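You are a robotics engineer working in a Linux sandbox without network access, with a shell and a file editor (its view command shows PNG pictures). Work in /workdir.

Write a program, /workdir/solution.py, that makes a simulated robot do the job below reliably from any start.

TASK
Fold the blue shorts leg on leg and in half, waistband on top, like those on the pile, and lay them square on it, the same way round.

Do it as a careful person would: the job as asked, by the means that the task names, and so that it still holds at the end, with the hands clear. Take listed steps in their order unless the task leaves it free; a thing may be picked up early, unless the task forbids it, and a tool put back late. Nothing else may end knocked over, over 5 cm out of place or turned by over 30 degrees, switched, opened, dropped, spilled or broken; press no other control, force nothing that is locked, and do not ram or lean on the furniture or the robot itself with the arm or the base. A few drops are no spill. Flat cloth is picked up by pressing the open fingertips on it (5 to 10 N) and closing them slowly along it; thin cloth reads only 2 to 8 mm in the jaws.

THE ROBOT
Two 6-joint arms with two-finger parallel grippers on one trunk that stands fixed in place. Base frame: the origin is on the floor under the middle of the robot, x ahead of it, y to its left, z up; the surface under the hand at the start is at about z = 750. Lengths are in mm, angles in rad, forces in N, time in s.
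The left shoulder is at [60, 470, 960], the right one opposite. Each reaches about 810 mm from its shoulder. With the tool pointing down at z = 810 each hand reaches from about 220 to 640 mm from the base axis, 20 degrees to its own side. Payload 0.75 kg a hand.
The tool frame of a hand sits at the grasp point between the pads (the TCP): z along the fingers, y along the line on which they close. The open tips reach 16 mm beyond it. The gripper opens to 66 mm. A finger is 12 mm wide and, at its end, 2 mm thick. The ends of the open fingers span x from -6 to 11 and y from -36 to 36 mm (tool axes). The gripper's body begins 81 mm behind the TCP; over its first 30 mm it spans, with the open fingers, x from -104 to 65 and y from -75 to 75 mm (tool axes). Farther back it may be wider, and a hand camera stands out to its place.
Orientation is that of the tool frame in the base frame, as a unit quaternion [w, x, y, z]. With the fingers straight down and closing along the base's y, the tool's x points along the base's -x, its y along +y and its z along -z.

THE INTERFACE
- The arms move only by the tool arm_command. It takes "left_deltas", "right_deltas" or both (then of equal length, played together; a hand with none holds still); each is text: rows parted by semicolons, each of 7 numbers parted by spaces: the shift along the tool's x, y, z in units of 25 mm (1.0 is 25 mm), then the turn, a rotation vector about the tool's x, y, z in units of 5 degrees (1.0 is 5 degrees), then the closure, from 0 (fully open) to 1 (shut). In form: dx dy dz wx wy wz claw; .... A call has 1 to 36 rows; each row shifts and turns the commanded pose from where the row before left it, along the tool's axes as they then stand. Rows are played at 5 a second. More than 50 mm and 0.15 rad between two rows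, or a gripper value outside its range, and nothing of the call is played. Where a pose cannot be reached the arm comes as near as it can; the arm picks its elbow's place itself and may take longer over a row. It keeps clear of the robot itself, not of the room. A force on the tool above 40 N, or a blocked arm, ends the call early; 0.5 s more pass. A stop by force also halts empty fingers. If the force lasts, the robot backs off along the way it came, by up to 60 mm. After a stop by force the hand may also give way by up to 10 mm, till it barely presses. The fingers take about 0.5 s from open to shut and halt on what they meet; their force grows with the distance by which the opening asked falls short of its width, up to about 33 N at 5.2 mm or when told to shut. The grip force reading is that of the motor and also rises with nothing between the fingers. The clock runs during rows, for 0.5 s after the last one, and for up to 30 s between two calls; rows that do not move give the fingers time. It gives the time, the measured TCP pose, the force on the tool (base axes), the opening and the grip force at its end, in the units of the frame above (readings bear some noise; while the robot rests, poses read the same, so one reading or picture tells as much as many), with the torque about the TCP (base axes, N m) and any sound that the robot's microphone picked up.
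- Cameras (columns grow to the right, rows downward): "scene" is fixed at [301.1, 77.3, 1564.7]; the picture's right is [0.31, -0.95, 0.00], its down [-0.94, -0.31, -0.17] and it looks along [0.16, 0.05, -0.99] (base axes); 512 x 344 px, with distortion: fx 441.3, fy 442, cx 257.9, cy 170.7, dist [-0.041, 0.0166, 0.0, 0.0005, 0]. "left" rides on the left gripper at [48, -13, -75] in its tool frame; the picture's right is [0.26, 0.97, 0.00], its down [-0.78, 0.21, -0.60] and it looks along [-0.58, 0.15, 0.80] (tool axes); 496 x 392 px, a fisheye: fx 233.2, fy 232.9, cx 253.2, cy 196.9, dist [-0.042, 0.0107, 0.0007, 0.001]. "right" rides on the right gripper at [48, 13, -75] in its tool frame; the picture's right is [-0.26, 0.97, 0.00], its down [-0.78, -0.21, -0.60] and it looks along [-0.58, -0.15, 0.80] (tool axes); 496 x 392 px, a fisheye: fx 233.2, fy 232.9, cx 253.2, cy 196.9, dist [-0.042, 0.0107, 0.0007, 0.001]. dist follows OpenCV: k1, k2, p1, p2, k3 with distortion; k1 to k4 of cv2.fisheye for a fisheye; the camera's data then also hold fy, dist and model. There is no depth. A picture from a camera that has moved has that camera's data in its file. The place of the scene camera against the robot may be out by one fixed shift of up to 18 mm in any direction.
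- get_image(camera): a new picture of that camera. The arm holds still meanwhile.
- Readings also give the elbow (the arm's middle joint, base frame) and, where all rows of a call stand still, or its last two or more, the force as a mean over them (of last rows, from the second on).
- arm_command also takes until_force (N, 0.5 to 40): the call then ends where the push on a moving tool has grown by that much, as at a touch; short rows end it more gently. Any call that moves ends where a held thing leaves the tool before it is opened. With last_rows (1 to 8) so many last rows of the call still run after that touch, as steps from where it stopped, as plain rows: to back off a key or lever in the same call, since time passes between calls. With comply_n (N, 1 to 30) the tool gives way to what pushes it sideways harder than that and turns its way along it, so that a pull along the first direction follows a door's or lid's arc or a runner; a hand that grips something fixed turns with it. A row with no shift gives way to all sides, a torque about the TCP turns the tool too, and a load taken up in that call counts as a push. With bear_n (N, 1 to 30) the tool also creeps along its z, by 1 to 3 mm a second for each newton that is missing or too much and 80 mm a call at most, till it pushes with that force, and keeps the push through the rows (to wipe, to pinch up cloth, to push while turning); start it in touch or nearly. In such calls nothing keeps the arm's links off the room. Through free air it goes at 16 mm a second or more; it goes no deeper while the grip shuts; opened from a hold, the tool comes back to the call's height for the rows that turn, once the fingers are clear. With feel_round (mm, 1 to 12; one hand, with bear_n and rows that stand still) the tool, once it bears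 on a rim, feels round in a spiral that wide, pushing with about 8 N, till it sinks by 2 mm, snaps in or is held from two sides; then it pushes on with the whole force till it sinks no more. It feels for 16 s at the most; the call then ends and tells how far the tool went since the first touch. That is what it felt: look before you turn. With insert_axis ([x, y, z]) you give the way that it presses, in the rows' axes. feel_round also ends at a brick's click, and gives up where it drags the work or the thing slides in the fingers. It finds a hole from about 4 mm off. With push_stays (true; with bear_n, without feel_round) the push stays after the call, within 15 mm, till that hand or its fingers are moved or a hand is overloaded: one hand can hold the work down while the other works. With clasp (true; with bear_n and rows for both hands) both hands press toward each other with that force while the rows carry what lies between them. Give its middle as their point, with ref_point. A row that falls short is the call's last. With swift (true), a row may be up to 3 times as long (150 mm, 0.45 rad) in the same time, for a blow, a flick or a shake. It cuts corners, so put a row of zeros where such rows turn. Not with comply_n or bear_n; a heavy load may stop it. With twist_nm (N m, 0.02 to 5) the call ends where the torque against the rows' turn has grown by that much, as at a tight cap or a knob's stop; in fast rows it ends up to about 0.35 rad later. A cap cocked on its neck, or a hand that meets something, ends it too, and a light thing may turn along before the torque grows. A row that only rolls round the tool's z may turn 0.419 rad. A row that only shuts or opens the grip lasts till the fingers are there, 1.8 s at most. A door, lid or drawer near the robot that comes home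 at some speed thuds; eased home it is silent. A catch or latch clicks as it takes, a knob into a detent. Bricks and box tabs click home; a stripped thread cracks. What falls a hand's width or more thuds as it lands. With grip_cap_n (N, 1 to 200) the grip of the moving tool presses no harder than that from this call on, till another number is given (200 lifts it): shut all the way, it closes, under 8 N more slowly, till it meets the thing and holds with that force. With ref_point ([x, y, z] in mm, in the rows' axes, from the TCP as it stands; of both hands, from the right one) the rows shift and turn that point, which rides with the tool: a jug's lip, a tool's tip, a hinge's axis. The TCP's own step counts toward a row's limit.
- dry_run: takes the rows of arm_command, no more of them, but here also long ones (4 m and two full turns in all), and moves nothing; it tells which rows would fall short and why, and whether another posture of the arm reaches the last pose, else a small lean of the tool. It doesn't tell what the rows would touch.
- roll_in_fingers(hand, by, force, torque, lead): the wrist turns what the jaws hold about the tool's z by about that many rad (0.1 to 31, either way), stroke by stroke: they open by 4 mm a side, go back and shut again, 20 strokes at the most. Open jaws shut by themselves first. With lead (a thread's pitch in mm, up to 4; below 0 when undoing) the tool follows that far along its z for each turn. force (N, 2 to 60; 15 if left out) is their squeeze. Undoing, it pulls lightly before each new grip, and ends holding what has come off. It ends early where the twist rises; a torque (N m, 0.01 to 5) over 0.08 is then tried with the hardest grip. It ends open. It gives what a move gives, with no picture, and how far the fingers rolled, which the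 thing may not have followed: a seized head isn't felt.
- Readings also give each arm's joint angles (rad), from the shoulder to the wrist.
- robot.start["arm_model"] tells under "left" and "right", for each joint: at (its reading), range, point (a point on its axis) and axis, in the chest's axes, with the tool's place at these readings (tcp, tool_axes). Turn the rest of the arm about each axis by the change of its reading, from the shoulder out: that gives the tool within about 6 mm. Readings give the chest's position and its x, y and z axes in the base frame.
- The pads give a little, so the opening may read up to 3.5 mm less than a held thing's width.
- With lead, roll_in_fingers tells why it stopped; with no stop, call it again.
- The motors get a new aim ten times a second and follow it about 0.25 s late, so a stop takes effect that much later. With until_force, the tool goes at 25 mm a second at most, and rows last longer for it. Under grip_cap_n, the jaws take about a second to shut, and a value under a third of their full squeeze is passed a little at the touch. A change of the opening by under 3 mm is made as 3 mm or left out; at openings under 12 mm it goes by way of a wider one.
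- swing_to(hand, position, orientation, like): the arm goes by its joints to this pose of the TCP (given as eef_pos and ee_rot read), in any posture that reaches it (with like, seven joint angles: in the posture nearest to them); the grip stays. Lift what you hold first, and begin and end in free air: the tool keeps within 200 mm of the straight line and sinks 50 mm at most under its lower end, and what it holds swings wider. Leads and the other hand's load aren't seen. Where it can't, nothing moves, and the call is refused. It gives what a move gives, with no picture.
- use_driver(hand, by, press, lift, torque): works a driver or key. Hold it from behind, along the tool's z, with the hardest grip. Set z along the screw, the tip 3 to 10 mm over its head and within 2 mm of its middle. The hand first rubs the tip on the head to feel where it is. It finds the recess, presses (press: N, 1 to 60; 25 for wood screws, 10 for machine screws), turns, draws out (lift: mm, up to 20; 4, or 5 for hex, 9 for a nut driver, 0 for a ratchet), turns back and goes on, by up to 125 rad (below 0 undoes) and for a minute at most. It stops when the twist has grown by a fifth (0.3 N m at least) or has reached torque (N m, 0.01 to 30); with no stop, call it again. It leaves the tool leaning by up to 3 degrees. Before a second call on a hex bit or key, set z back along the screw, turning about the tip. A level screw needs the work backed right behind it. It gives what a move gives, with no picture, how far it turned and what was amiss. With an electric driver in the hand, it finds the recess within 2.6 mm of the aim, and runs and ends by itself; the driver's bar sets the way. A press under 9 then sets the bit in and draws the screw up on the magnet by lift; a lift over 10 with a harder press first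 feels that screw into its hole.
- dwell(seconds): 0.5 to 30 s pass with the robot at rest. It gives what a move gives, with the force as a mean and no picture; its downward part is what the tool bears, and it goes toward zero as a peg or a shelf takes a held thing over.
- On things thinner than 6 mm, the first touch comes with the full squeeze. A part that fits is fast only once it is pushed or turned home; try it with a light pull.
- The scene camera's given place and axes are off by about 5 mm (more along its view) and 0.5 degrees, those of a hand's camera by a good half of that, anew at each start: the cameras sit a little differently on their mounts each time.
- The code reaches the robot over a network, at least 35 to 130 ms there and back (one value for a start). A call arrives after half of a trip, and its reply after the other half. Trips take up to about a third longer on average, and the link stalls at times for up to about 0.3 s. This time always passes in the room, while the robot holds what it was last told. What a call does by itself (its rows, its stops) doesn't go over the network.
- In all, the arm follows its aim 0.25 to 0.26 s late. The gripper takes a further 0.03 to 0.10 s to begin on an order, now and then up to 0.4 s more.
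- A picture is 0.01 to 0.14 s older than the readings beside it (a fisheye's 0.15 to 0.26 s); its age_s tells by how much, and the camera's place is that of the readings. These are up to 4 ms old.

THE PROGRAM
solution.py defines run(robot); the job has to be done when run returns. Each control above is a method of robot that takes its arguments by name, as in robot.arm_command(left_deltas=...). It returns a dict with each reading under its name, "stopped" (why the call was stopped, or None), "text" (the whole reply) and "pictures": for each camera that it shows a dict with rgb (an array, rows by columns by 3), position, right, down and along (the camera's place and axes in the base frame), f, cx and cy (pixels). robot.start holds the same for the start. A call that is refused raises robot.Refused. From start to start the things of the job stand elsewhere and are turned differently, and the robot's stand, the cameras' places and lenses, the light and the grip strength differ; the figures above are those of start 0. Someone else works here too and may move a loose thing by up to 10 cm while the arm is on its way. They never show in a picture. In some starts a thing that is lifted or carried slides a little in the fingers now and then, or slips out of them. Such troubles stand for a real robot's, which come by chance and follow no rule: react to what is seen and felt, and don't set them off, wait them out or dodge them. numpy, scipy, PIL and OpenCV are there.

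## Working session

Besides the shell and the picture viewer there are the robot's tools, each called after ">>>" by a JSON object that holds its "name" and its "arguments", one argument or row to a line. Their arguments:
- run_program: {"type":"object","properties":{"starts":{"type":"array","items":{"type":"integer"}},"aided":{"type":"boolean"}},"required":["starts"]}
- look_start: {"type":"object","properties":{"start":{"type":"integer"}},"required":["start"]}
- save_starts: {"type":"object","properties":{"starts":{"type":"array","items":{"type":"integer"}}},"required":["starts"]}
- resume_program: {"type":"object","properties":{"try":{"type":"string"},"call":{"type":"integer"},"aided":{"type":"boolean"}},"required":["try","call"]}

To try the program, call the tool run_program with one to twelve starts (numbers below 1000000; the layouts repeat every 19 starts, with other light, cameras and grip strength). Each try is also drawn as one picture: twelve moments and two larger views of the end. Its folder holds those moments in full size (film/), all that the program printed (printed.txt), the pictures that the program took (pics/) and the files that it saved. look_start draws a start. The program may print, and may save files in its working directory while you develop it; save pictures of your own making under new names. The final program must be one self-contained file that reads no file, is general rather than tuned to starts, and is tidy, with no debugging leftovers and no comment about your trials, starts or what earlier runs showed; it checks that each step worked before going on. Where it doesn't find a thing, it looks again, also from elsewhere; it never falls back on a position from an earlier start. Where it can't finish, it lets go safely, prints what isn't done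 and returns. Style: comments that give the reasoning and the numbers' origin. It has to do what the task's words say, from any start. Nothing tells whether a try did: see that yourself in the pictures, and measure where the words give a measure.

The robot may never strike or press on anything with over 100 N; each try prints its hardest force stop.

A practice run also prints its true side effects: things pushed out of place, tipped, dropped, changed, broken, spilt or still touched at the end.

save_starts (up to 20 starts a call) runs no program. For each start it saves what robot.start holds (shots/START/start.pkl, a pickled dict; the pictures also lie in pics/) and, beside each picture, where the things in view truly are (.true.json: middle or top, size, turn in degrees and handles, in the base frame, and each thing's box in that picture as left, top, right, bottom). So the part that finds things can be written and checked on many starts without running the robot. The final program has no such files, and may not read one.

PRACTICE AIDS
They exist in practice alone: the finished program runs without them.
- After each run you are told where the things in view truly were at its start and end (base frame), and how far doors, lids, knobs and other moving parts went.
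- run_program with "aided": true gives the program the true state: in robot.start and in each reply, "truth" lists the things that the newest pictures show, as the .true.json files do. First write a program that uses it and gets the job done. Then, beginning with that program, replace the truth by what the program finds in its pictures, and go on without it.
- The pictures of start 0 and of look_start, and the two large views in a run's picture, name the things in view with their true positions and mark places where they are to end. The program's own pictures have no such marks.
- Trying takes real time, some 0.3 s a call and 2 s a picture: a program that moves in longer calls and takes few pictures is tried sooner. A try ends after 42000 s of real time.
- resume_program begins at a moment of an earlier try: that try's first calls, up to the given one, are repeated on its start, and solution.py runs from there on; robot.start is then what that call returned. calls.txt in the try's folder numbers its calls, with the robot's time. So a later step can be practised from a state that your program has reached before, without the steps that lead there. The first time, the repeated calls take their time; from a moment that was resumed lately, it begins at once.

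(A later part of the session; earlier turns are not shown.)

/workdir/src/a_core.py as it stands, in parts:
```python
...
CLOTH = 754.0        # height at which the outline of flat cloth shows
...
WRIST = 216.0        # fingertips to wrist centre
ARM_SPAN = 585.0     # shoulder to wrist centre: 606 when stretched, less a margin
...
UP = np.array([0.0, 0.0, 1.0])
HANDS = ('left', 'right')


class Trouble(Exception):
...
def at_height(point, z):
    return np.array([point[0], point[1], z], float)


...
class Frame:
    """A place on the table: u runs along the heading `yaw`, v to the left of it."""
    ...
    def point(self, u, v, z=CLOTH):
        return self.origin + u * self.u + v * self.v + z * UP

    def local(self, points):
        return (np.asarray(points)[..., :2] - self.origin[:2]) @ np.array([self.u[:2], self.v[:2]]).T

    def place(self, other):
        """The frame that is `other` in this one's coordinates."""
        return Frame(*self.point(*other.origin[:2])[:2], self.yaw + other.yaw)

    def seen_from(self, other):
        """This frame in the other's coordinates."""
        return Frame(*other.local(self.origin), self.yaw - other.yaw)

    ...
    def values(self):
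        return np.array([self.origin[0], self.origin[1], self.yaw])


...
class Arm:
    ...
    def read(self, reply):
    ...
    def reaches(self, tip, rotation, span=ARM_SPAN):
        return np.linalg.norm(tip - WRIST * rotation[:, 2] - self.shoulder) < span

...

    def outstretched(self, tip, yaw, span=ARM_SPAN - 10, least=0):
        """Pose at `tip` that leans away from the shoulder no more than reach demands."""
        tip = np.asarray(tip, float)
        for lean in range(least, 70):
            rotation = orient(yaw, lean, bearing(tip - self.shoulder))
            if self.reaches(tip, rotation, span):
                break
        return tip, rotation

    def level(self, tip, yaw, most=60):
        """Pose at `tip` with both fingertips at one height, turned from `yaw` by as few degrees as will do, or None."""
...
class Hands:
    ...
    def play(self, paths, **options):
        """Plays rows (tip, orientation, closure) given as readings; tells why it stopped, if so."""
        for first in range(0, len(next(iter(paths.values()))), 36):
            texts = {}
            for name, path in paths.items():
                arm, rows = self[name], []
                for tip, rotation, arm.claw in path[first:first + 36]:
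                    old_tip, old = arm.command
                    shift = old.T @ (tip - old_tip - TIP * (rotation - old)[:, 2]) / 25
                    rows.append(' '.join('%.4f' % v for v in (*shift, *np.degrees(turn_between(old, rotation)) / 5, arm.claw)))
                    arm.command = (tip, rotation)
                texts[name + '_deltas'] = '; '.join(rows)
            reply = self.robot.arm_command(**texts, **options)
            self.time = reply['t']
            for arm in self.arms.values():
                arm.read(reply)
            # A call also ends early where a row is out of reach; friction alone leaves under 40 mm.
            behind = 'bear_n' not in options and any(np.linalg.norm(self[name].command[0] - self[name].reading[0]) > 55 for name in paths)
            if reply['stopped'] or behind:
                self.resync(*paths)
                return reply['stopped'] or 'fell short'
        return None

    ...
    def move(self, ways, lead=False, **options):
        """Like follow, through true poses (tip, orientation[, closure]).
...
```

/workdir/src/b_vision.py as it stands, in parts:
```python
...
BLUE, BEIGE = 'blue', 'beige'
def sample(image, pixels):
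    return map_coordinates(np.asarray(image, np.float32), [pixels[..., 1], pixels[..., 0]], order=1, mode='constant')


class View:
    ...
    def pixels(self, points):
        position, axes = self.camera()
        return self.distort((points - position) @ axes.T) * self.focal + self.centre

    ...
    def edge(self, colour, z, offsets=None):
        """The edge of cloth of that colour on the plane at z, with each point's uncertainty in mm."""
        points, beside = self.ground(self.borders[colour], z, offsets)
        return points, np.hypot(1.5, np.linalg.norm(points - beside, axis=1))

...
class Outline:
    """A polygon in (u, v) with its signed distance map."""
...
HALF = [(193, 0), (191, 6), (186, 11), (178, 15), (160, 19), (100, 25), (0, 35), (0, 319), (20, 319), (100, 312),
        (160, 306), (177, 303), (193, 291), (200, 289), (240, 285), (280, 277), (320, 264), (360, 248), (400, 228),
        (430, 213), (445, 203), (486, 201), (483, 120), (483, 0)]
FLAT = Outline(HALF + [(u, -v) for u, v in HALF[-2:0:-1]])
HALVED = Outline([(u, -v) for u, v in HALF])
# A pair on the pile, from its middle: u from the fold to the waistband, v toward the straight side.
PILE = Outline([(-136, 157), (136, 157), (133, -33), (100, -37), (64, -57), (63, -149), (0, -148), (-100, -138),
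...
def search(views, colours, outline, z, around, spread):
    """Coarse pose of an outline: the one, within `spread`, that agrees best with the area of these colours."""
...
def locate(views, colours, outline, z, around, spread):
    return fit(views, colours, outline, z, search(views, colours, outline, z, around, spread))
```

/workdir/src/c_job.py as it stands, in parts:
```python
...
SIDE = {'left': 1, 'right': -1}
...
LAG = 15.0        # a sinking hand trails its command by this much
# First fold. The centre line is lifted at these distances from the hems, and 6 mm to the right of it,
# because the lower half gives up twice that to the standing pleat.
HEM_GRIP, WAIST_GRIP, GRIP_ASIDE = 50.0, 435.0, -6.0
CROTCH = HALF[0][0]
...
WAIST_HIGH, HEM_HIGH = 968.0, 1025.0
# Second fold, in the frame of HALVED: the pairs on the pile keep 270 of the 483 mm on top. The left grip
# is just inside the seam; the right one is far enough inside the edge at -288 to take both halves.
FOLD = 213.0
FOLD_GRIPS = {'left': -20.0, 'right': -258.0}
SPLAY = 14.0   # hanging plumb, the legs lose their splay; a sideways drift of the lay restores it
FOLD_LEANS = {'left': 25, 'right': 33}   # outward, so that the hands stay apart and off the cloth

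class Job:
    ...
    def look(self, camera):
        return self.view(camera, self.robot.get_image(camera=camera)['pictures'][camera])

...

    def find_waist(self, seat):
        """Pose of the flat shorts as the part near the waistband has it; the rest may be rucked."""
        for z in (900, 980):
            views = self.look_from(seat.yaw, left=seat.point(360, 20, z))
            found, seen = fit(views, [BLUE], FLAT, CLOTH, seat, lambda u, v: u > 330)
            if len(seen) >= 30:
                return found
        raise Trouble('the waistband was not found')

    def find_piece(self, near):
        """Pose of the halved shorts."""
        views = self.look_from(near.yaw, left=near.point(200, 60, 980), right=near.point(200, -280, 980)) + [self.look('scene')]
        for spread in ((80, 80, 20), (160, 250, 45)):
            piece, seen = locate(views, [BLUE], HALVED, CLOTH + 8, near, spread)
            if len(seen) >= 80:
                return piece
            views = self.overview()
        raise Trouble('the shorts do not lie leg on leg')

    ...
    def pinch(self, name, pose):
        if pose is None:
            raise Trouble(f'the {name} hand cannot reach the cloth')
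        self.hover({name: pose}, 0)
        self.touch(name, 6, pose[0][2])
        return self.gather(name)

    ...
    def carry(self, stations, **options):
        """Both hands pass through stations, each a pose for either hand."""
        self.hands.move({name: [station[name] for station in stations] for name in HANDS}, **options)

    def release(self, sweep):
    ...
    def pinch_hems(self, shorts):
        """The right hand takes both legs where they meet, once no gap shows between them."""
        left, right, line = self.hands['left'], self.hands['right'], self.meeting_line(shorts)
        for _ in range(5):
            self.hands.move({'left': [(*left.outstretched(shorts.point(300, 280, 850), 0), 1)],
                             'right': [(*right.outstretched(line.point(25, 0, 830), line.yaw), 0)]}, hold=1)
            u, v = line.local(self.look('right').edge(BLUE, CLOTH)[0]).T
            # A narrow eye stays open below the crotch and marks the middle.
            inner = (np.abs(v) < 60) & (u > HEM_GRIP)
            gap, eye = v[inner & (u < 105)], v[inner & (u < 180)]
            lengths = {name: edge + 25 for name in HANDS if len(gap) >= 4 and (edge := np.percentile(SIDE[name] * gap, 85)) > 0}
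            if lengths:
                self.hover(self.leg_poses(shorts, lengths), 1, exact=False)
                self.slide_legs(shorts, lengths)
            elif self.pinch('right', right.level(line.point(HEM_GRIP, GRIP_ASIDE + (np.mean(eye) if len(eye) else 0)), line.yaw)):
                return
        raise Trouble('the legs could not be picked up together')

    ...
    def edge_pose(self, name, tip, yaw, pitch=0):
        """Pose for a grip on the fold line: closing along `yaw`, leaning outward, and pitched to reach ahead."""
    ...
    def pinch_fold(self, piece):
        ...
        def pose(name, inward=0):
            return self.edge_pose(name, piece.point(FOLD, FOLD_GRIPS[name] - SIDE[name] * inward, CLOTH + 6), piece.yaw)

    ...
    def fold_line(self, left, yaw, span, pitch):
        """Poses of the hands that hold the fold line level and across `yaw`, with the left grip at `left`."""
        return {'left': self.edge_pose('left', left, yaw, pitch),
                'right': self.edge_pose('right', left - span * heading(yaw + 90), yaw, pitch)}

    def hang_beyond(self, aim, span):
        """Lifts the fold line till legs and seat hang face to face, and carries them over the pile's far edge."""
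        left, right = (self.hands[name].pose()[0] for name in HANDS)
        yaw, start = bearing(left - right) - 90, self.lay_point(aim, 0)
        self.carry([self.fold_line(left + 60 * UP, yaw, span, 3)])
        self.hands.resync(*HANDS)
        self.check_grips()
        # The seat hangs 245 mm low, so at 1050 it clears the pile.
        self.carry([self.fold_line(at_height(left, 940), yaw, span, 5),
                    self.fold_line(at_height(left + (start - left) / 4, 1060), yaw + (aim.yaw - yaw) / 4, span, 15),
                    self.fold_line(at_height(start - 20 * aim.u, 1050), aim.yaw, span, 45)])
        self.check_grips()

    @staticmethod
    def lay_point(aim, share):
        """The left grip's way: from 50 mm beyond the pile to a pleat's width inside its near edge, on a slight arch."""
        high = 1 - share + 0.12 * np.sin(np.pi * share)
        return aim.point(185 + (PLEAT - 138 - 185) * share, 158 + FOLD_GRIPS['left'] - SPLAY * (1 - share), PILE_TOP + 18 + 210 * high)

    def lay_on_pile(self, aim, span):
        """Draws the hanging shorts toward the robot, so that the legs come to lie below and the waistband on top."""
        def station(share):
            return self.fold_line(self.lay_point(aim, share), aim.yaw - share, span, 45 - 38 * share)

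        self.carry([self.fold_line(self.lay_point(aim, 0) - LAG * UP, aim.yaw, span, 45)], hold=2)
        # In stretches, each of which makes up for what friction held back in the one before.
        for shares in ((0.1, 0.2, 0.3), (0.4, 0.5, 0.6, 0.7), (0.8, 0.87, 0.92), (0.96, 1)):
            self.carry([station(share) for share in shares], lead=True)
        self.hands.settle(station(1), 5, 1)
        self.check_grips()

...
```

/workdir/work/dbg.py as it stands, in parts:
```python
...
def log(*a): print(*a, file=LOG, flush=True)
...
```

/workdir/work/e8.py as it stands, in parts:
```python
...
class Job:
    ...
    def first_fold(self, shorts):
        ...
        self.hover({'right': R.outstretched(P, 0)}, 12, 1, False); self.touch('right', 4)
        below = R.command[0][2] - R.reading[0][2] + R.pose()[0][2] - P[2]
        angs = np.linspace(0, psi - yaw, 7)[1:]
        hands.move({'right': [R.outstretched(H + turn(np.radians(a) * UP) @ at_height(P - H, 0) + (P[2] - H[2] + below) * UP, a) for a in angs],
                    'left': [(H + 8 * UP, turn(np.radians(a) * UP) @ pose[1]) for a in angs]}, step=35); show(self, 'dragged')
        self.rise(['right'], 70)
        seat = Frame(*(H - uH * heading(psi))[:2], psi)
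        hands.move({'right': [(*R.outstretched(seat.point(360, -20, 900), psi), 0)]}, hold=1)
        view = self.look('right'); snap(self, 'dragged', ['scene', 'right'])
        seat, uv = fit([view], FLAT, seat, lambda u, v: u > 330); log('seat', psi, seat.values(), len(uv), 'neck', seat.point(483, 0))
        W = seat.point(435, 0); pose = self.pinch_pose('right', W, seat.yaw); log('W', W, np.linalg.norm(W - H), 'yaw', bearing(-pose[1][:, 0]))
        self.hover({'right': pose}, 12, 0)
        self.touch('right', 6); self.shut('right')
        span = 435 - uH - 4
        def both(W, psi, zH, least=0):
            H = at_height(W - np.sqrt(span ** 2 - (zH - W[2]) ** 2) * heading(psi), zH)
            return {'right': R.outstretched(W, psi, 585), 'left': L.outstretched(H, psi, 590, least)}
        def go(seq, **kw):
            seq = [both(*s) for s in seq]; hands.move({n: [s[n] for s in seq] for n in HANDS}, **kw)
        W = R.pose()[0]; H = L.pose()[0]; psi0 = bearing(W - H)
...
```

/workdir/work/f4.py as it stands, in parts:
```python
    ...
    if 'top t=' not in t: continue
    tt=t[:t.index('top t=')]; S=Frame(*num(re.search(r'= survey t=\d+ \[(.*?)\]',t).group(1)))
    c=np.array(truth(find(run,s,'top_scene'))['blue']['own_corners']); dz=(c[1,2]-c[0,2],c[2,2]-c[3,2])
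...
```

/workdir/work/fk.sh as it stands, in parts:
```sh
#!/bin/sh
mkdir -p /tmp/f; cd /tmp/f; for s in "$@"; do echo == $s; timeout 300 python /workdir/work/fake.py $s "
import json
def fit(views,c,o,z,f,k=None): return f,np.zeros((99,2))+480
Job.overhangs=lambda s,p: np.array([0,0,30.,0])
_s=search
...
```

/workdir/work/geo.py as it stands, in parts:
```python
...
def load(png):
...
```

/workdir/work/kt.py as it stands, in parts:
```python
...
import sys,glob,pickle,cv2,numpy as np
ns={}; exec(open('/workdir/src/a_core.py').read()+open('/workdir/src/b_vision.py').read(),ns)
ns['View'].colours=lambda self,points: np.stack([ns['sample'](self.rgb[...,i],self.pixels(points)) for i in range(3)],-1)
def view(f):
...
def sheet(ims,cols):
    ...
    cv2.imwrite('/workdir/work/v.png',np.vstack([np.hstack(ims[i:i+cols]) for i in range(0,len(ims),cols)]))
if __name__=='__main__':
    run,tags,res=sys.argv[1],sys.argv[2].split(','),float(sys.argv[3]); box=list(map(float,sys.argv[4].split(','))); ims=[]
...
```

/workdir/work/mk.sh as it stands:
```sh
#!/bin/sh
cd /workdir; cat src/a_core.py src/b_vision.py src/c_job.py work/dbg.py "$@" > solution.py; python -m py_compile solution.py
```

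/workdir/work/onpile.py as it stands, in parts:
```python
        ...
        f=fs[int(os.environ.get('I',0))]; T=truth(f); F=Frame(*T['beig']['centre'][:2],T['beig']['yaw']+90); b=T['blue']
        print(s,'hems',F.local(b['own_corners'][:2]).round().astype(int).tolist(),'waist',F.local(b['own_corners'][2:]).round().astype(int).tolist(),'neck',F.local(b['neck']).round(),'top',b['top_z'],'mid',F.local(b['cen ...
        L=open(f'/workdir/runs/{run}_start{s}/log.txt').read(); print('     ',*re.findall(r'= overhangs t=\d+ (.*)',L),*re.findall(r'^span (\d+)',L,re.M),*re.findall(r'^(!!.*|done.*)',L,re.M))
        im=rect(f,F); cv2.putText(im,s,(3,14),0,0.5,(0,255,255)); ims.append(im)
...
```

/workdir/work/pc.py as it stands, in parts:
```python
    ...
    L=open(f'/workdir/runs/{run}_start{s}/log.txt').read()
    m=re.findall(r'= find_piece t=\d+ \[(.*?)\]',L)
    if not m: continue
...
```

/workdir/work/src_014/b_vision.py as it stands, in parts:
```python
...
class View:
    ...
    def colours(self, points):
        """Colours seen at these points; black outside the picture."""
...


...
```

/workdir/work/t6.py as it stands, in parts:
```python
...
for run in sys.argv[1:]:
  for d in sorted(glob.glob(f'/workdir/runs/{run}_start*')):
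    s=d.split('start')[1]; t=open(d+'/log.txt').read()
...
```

View /workdir/work/v.png

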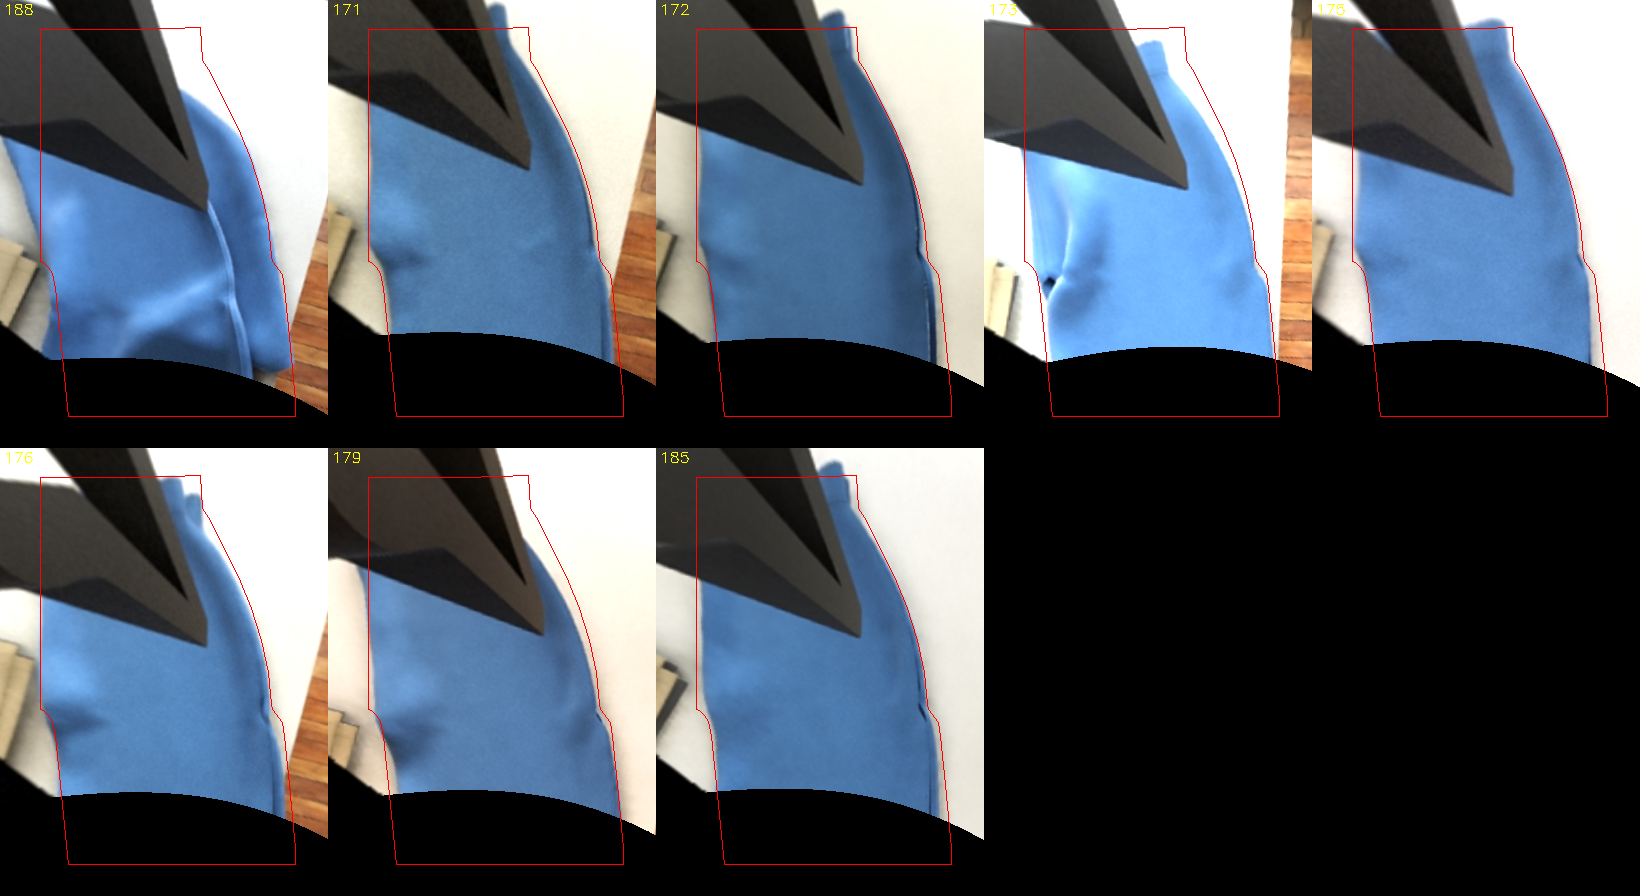

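```bash
cd /workdir/work; cp v.png v_pc.png; python - <<'E'
from kt import *
ims=[]
for f in sorted(glob.glob('/workdir/runs/017_start188/k*'+'.png')):
    if any(t in f for t in ('gap','seat','_top_','_down_')): 
        im=cv2.imread(f); im=cv2.resize(im,(640,int(640*im.shape[0]/im.shape[1]))); im=cv2.copyMakeBorder(im,0,510-im.shape[0],0,0,0); cv2.putText(im,f.split('/')[-1],(5,20),0,0.6,(0,255,255)); ims.append(im)
ims=[np.hstack(ims[:2]),np.hstack(ims[2:4])]; cv2.imwrite('w.png',np.vstack(ims))
E
```

```text
(no output)
```

View /workdir/work/w.png

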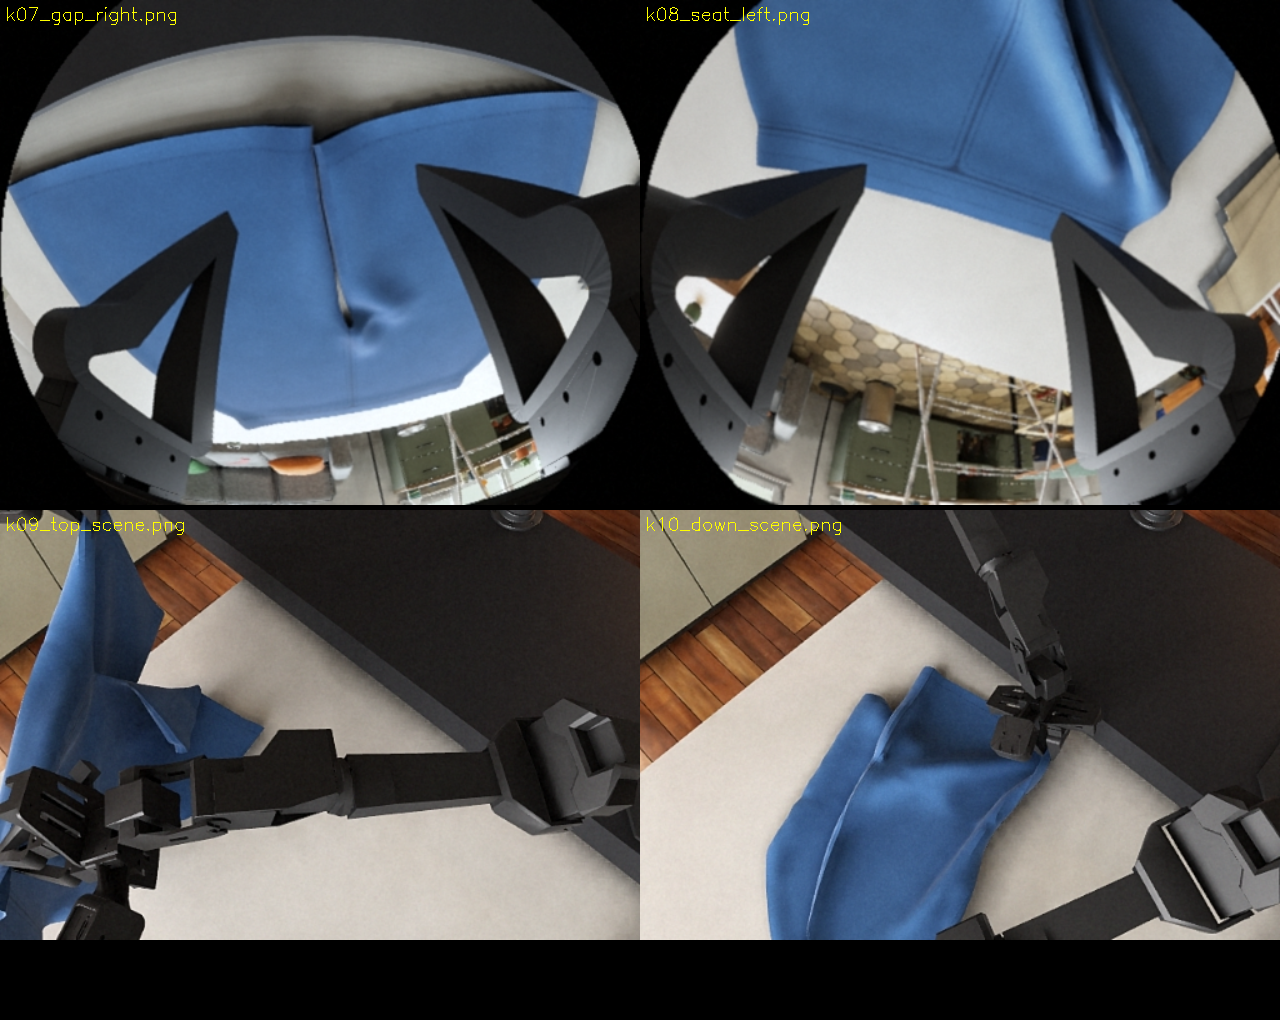

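```bash
cd /workdir/work; cat > gp.py <<'E'
"""gp.py RUN starts: the legs' meeting line with the pinch, in the shorts' frame"""
from kt import *
import re
globals().update(ns)
ims=[]; run=sys.argv[1]
for s in sys.argv[2:]:
    L=open(f'/workdir/runs/{run}_start{s}/log.txt').read()
    F=Frame(*map(float,re.findall(r'= survey t=\d+ \[(.*?)\]',L)[-1].split())); f=sorted(glob.glob(f'/workdir/runs/{run}_start{s}/k*_gap_right.png'))[-1]; res=0.65
    U,V=np.meshgrid(np.arange(230,-40,-res),np.arange(110,-110,-res),indexing='ij')
    im=np.ascontiguousarray(np.clip(view(f).colours(F.origin+U[...,None]*F.u+V[...,None]*F.v+[0,0,754])*1.3,0,255).astype('u1')[...,::-1])
    cv2.polylines(im,[np.int32([((110-v)/res,(230-u)/res) for u,v in FLAT.corners])],True,(0,0,255))
    m=re.search(r'touch t=\S+ r tip=\[([^\]]*)\][^\n]*\n= gather t=\d+ True\n[^\n]*gap=(\S+)',L); u,v=F.local(np.array(m[1].split(),float))
    for d in (-33,0,33): cv2.circle(im,(int((110-v-d)/res),int((230-u)/res)),3,(0,255,255),-1)
    cv2.putText(im,f'{s} gap {m[2]}',(3,14),0,0.5,(0,255,255)); ims.append(im)
sheet(ims,4)
E
python gp.py 017 188 171 172 173 175 176 179 185
```

```text
(no output)
```

View /workdir/work/v.png

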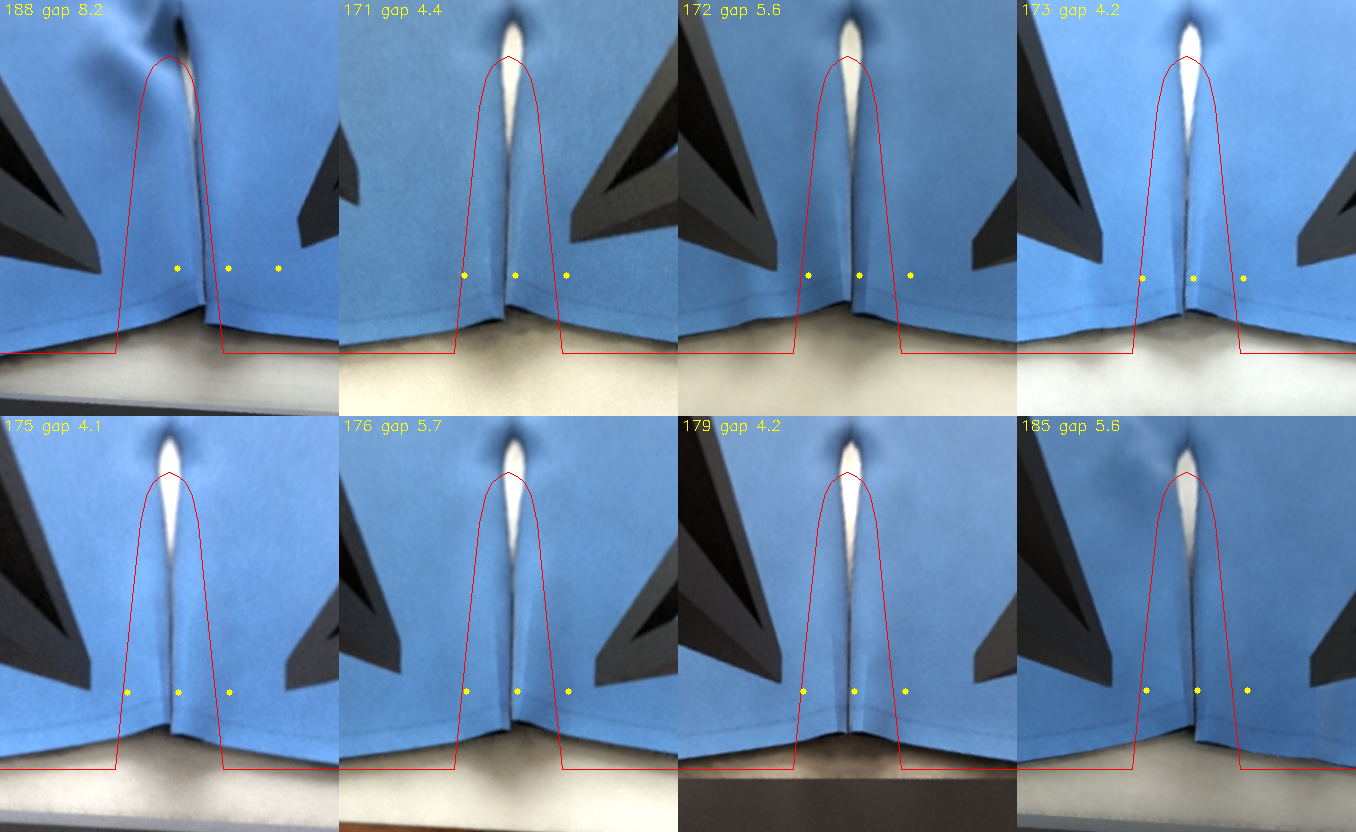

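```bash
cd /workdir/work; cat > mo.py <<'E'
from kt import *
import re
globals().update(ns)
REF=np.array([[0,-288],[12,-290],[483,-190],[483,-190],[470,0.]])
def sets(runs=('015','017')):
    for run in runs:
        for d in sorted(glob.glob(f'/workdir/runs/{run}_start*')):
            if d.endswith(('188','169')): continue
            fs=sorted(glob.glob(d+'/k*_piece_*.png')); L=open(d+'/log.txt').read(); m=re.findall(r'= find_piece t=\d+ \[(.*?)\]',L)
            for i in range(0,len(fs)-2,3):
                g=fs[i:i+3]; b=[t for t in pickle.load(open(g[-1][:-4]+'.pkl','rb'))['truth'] if 'own_corners' in t][0]
                P=np.array(b['own_corners']+[b['neck']])[:,:2]
                x=least_squares(lambda x:(Frame(*x).local(P)-REF).ravel(),[200,0,10]).x
                yield d[-3:],i//3,g,Frame(*x),P,Frame(*map(float,m[i//3].split()))
if __name__=='__main__':
    im=np.full((1150,1700,3),255,'u1'); R=[]
    px=lambda u,v,k:(int((60-v)*2)+k*850,int((525-u)*2))
    for s,i,g,F,P,old in sets():
        if i==1: continue
        k=int(i>0)
        for f,c in zip(g,[(255,0,0),(0,160,0),(0,140,255)]):
            for u,v in F.local(view(f).edge(BLUE,762)[0]): cv2.circle(im,px(u,v,k),1,c,-1)
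        R.append(F.local(P)); print(s,i,old.seen_from(F).values().round(1))
    print(np.mean(R,0).round(),np.std(R,0).round())
    for k in (0,1):
        cv2.polylines(im,[np.int32([px(u,v,k) for u,v in HALVED.corners])],True,(0,0,255))
        for u in range(0,501,50): cv2.putText(im,str(u),(k*850+2,px(u,0,k)[1]+4),0,0.4,(0,0,0))
        for v in range(0,-351,-50): cv2.putText(im,str(v),(px(0,v,k)[0]-12,1140),0,0.4,(0,0,0))
    cv2.imwrite('v.png',im)
E
python mo.py
```

```text
152 0 [ 4.2 12.1 -1.5]
152 2 [ 1.3 -2.5  0.1]
156 0 [-2.8 -3.2 -0.1]
156 2 [ 4.1 -6.1  0. ]
157 0 [ 5.5  1.3 -0.5]
157 2 [ 4.5 -1.  -0.9]
162 0 [-0.2  3.8 -1.4]
162 2 [-0.5  1.7 -1.6]
170 0 [ 0.1  7.2 -0.9]
170 2 [ 1.2  7.8 -1.9]
171 0 [ 7.8  9.8 -2.3]
171 2 [ 2.8  1.5 -2.4]
172 0 [-3.3 -2.4 -1.3]
172 2 [-7.9 -4.8 -0.7]
173 0 [-1.2  0.5 -0.3]
173 2 [34.4 20.  -6.3]
175 0 [ 1.3  1.9 -1.2]
175 2 [ 0.  -0.6 -1.2]
176 0 [-0.2 -3.3 -0.1]
176 2 [11.3 -3.5 -0.2]
179 0 [ 9.3 -3.4 -0.6]
179 2 [37.  15.5 -5.7]
185 0 [ 3.3 -0.7 -1.3]
185 2 [ 2.3 -6.  -0.5]
[[  -0. -288.]
 [  10. -293.]
 [ 483. -188.]
 [ 480. -190.]
 [ 475.   -0.]] [[4. 2.]
 [4. 3.]
 [3. 6.]
 [3. 5.]
 [3. 2.]]
```

View /workdir/work/v.png

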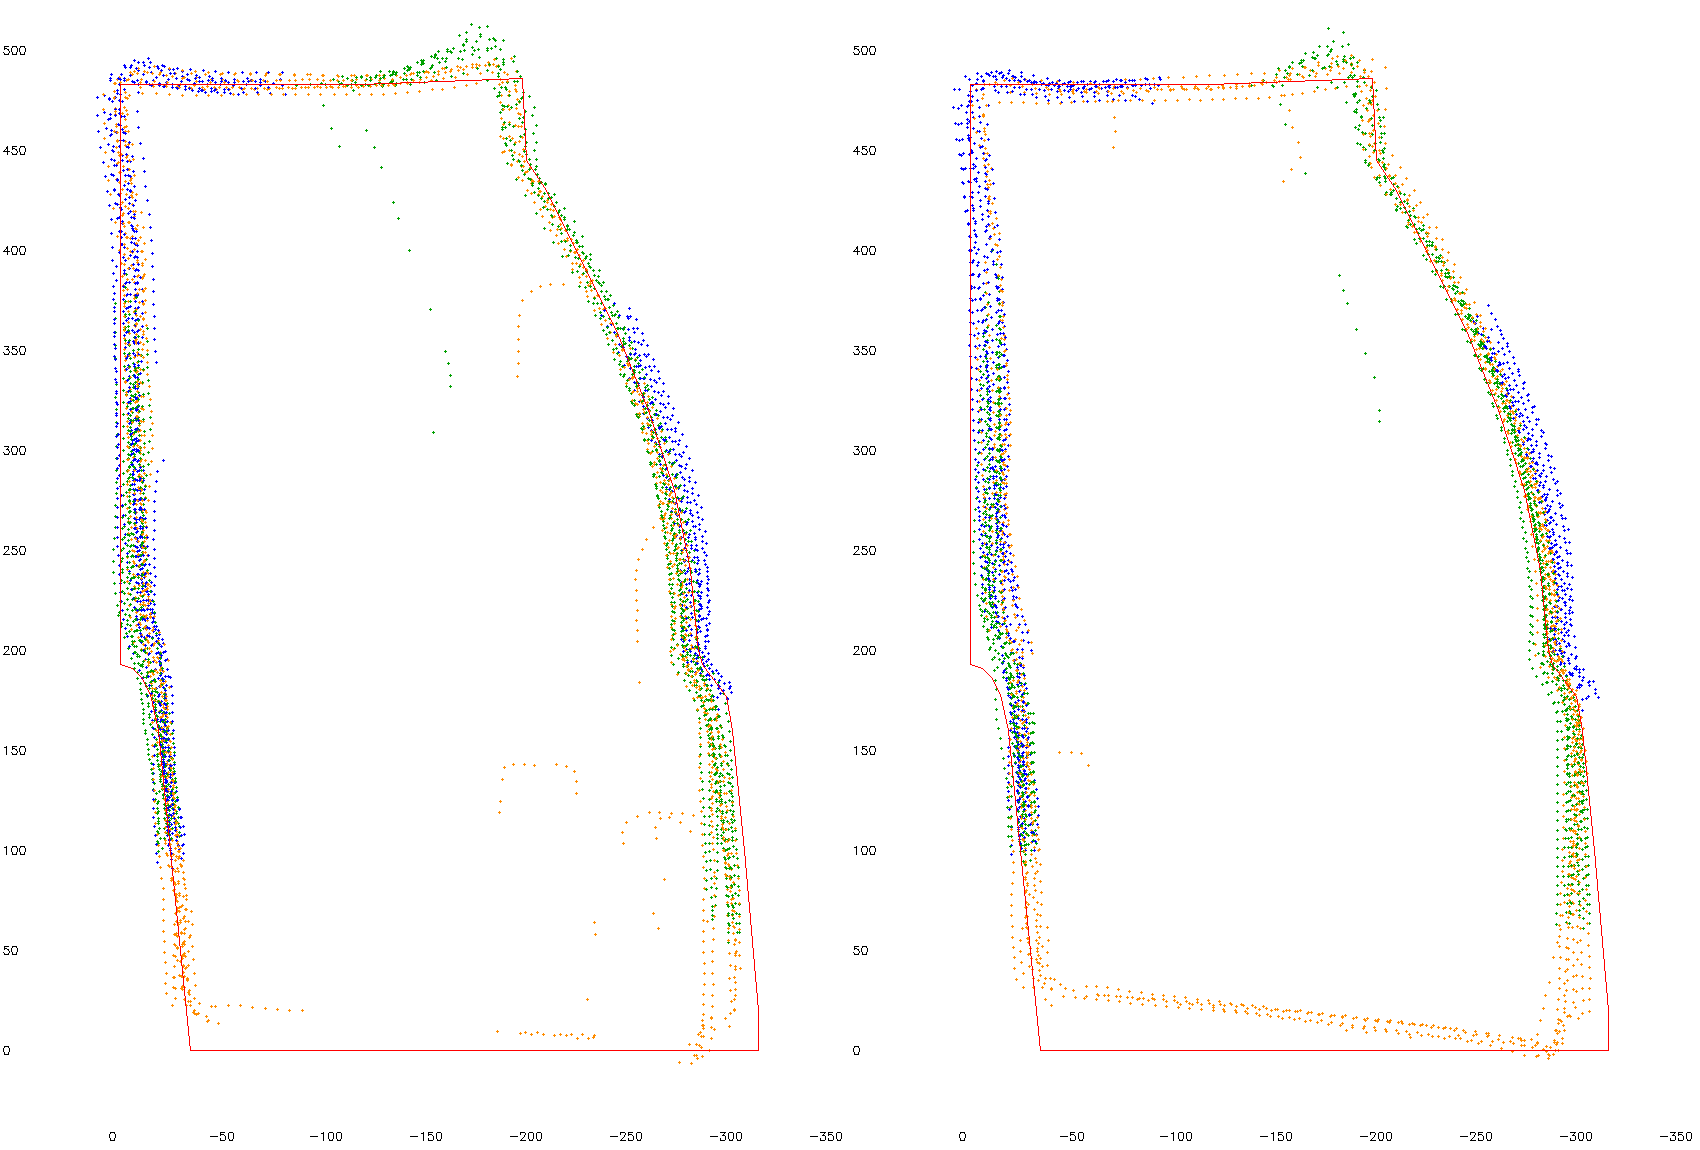

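```bash
cd /workdir; cp -r src work/src_017; python - <<'E'
def edit(p,*pairs):
    s=open(p).read()
    for a,b in pairs:
        assert s.count(a)==1,(a,s.count(a)); s=s.replace(a,b)
    open(p,'w').write(s)
edit('src/b_vision.py',("HALVED = Outline([(u, -v) for u, v in HALF])\n","""# Folded leg on leg they are 10 mm narrower, since the fold is round, and the legs stay turned in by 6 degrees.
HALVED = Outline([(483, -2), (400, -8), (300, -11), (230, -13), (190, -22), (100, -27), (28, -31), (1, -290), (20, -297),
                  (100, -299), (175, -298), (195, -287), (240, -284), (280, -279), (320, -268), (360, -252), (400, -230),
                  (440, -200), (491, -194), (483, -140)])
"""))
edit('src/a_core.py',
("        return np.linalg.norm(tip - WRIST * rotation[:, 2] - self.shoulder) < span","        return np.linalg.norm(tip - WRIST * rotation[:, 2] - self.shoulder - self.offsets[6:]) < span"),
("""    def outstretched(self, tip, yaw, span=ARM_SPAN - 10, least=0):""","""    def outstretched(self, tip, yaw, span=ARM_SPAN - 10):"""),
("range(least, 70)","range(77)"))
edit('src/c_job.py',
("""# First fold. The centre line is lifted at these distances from the hems, and 6 mm to the right of it,
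# because the lower half gives up twice that to the standing pleat.
HEM_GRIP, WAIST_GRIP, GRIP_ASIDE = 50.0, 435.0, -6.0""","""# First fold. The centre line is lifted at these distances from the hems, and 4 mm to the right of it,
# because the upper half gives up twice that to go round the fold.
HEM_GRIP, WAIST_GRIP, GRIP_ASIDE = 50.0, 435.0, -4.0"""),
("""# Second fold, in the frame of HALVED: the pairs on the pile keep 270 of the 483 mm on top. The left grip
# is just inside the seam; the right one is far enough inside the edge at -288 to take both halves.
FOLD = 213.0
FOLD_GRIPS = {'left': -20.0, 'right': -258.0}
SPLAY = 14.0   # hanging plumb, the legs lose their splay; a sideways drift of the lay restores it
""","""# Second fold, in the frame of HALVED: the pairs on the pile keep 270 of the 483 mm on top. The left grip is
# just inside the seam, the right one far enough inside the edge to take both halves. Their line is skewed
# by 2.5 degrees, which turns the legs out again by twice that, to the width of those on the pile.
FOLD_GRIPS = {'left': (218, -31), 'right': (208, -262)}
# The seat then hangs slanted to the left. Turning the lay by 2 degrees and beginning it 14 mm
# to the right share the straightening between them, so that no edge ends far from square.
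LAY_TURN, LAY_DRIFT = -2.0, -14.0
"""),
("""            return self.edge_pose(name, piece.point(FOLD, FOLD_GRIPS[name] - SIDE[name] * inward, CLOTH + 6), piece.yaw)""",
"""            return self.edge_pose(name, piece.point(*FOLD_GRIPS[name], CLOTH + 6) - SIDE[name] * inward * piece.v, piece.yaw)"""),
("158 + FOLD_GRIPS['left'] - SPLAY * (1 - share)","133 + LAY_DRIFT * (1 - share)"),
("self.fold_line(at_height(start - 20 * aim.u, 1050), aim.yaw, span, 45)","self.fold_line(at_height(start - 20 * aim.u, 1050), aim.yaw + LAY_TURN, span, 45)"),
("aim.yaw - share, span, 45 - 38 * share)","aim.yaw + LAY_TURN, span, 45 - 38 * share)"),
("        self.carry([self.fold_line(self.lay_point(aim, 0) - LAG * UP, aim.yaw, span, 45)], hold=2)","        self.carry([{name: (tip - LAG * UP, rotation) for name, (tip, rotation) in station(0).items()}], hold=2)"),
("""        self.hands.move({name: [station[name] for station in stations] for name in HANDS}, **options)
""","""        if self.hands.move({name: [station[name] for station in stations] for name in HANDS}, **options) == FELL_SHORT:
            self.hands.move({name: [stations[-1][name]] for name in HANDS}, **options)
"""),
("""            u, v = line.local(self.look('right').edge(BLUE, CLOTH)[0]).T
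            # A narrow eye stays open below the crotch and marks the middle.
            inner = (np.abs(v) < 60) & (u > HEM_GRIP)
            gap, eye = v[inner & (u < 105)], v[inner & (u < 180)]
""","""            view = self.look('right')
            u, v = line.local(view.edge(BLUE, CLOTH)[0]).T
            gap = v[(np.abs(v) < 60) & (u > HEM_GRIP) & (u < 105)]   # farther up, a narrow eye always stays open
"""),
("""            elif self.pinch('right', right.level(line.point(HEM_GRIP, GRIP_ASIDE + (np.mean(eye) if len(eye) else 0)), line.yaw)):""",
"""            elif self.pinch('right', right.level(line.point(HEM_GRIP, self.find_slit(view, line) + GRIP_ASIDE), line.yaw)):"""),
("""    def find_waist(self, seat):""","""    @staticmethod
    def find_slit(view, line):
        \"\"\"How far to the left of the line the legs butt: their edges stand up a little, with a dark slit between.\"\"\"
        u, v = np.meshgrid(np.arange(45, 85, 4.0), np.arange(-25, 26.0))
        blueness = sample(view.excess, view.pixels(line.point(u[..., None], v[..., None], CLOTH + 10)))
        return v[np.argmin(blueness.mean(1)), 0]

    def find_waist(self, seat):"""))
edit('src/a_core.py',("return reply['stopped'] or 'fell short'","return reply['stopped'] or FELL_SHORT"),("HANDS = ('left', 'right')\n","HANDS = ('left', 'right')\nFELL_SHORT = 'fell short'\n"))
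E
cd work; cat > chk.py <<'E'
from mo import *
exec(open('/workdir/src/c_job.py').read(),ns); Job=ns['Job']
R=[]
for s,i,g,F,P,old in sets():
    vs=[view(f) for f in g]; p,seen=locate(vs,[BLUE],HALVED,762,old.place(Frame(20,-20,5)),(80,80,20))
    n=sum(v.borders[BLUE].shape[1] for v in vs); e=p.seen_from(F); g_=F.local(p.point(213,-145))-[213,-145]
    R.append([i,*g_,e.yaw]); print(s,i,g_.round(1),round(e.yaw,1),len(seen),round(len(seen)/n,2))
R=np.array(R); print(R[R[:,0]==2].mean(0),R[R[:,0]==2].std(0))
fs=sorted(glob.glob('/workdir/runs/017_start188/k*_piece_*.png'))
for i in range(0,9,3):
    vs=[view(f) for f in fs[i:i+3]]; p,seen=locate(vs,[BLUE],HALVED,762,Frame(210,160 if i==0 else -30,10),(80,80,20)); print('bad',len(seen)/sum(v.borders[BLUE].shape[1] for v in vs))
for d in sorted(glob.glob('/workdir/runs/01[57]_start*')):
    L=open(d+'/log.txt').read(); m=re.findall(r'= meeting_line t=\d+ \[(.*?)\]',L) or re.findall(r'= survey t=\d+ \[(.*?)\]',L)
    print(d[-3:],Job.find_slit(view(sorted(glob.glob(d+'/k*_gap_right.png'))[0]),Frame(*map(float,m[-1].split()))),end='; ')
E
python chk.py | awk 'NR%3!=2 || NR>36'
```

```text
152 0 [2.4 3.6] 1.0 302 0.71
152 2 [ 2.3 -1.9] 1.5 217 0.85
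156 0 [-0.5  2.2] 1.0 277 0.78
156 2 [ 2.9 -2.7] 0.7 360 0.87
157 0 [5.3 3.3] 0.9 294 0.72
157 2 [3.8 2.2] 1.2 255 0.73
162 0 [-1.7  1.5] -0.2 400 0.96
162 2 [-1. -1.] -0.3 324 0.95
170 0 [-0.4  8.4] 0.4 378 0.89
170 2 [0.6 4.8] -0.1 361 0.9
171 0 [4.  1.5] 0.2 324 0.81
171 2 [ 2.  -4.8] 0.1 302 0.87
172 0 [-4.8 -3.9] -0.2 307 0.84
172 2 [-8.3 -4.9] -0.1 344 0.91
173 0 [-0.6  4.4] 0.7 279 0.76
173 2 [-0.2  1.5] 0.9 244 0.66
175 0 [0.3 3.1] -0.1 335 0.85
175 2 [-0.4 -1.2] -0.1 381 0.88
176 0 [ 2.  -0.1] 1.8 329 0.85
176 2 [ 2.7 -3.5] 1.9 262 0.8
179 0 [-1.1 -0.3] 0.8 220 0.61
179 2 [ 3.3 -3.2] 1.3 286 0.8
185 0 [ 2.4 -0.6] 0.5 340 0.87
185 2 [-0.2 -6.7] 0.7 412 0.89
[ 2.          0.63033276 -1.783866    0.63323394] [0.         3.11225851 3.16159205 0.70245674]
bad 0.4040920716112532
bad 0.34782608695652173
bad 0.3633633633633634
152 -2.0; 156 -2.0; 157 -1.0; 162 0.0; 169 -2.0; 170 0.0; 171 1.0; 172 -3.0; 173 2.0; 175 0.0; 176 -1.0; 179 0.0; 185 -4.0; 188 0.0; 
```

```bash
cd /workdir; python - <<'E'
def edit(p,*pairs):
    s=open(p).read()
    for a,b in pairs:
        assert s.count(a)==1,(a,s.count(a)); s=s.replace(a,b)
    open(p,'w').write(s)
edit('src/c_job.py',("(218, -31), 'right': (208, -262)","(219, -31), 'right': (207, -261)"),("# by 2.5 degrees, which","# by 3 degrees, which"),
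("            if len(seen) >= 80:\n","            # Where one half misses the other, under half of the edge fits.\n            if len(seen) >= max(80, 0.48 * sum(view.borders[BLUE].shape[1] for view in views)):\n"))
E
work/mk.sh; sed -i 's/np.zeros((99,2))+480/np.zeros((999,2))+480/; s/np.array(\[0,0,30.,0\])/np.zeros(4)/' work/fk.sh; N=4 work/fk.sh 17 2 14
```

```text
== 17
Done: the shorts lie folded on the pile.
done 167.00000000000003
== 2
Done: the shorts lie folded on the pile.
done 161.40000000000003
== 14
Done: the shorts lie folded on the pile.
done 169.59999999999997
```

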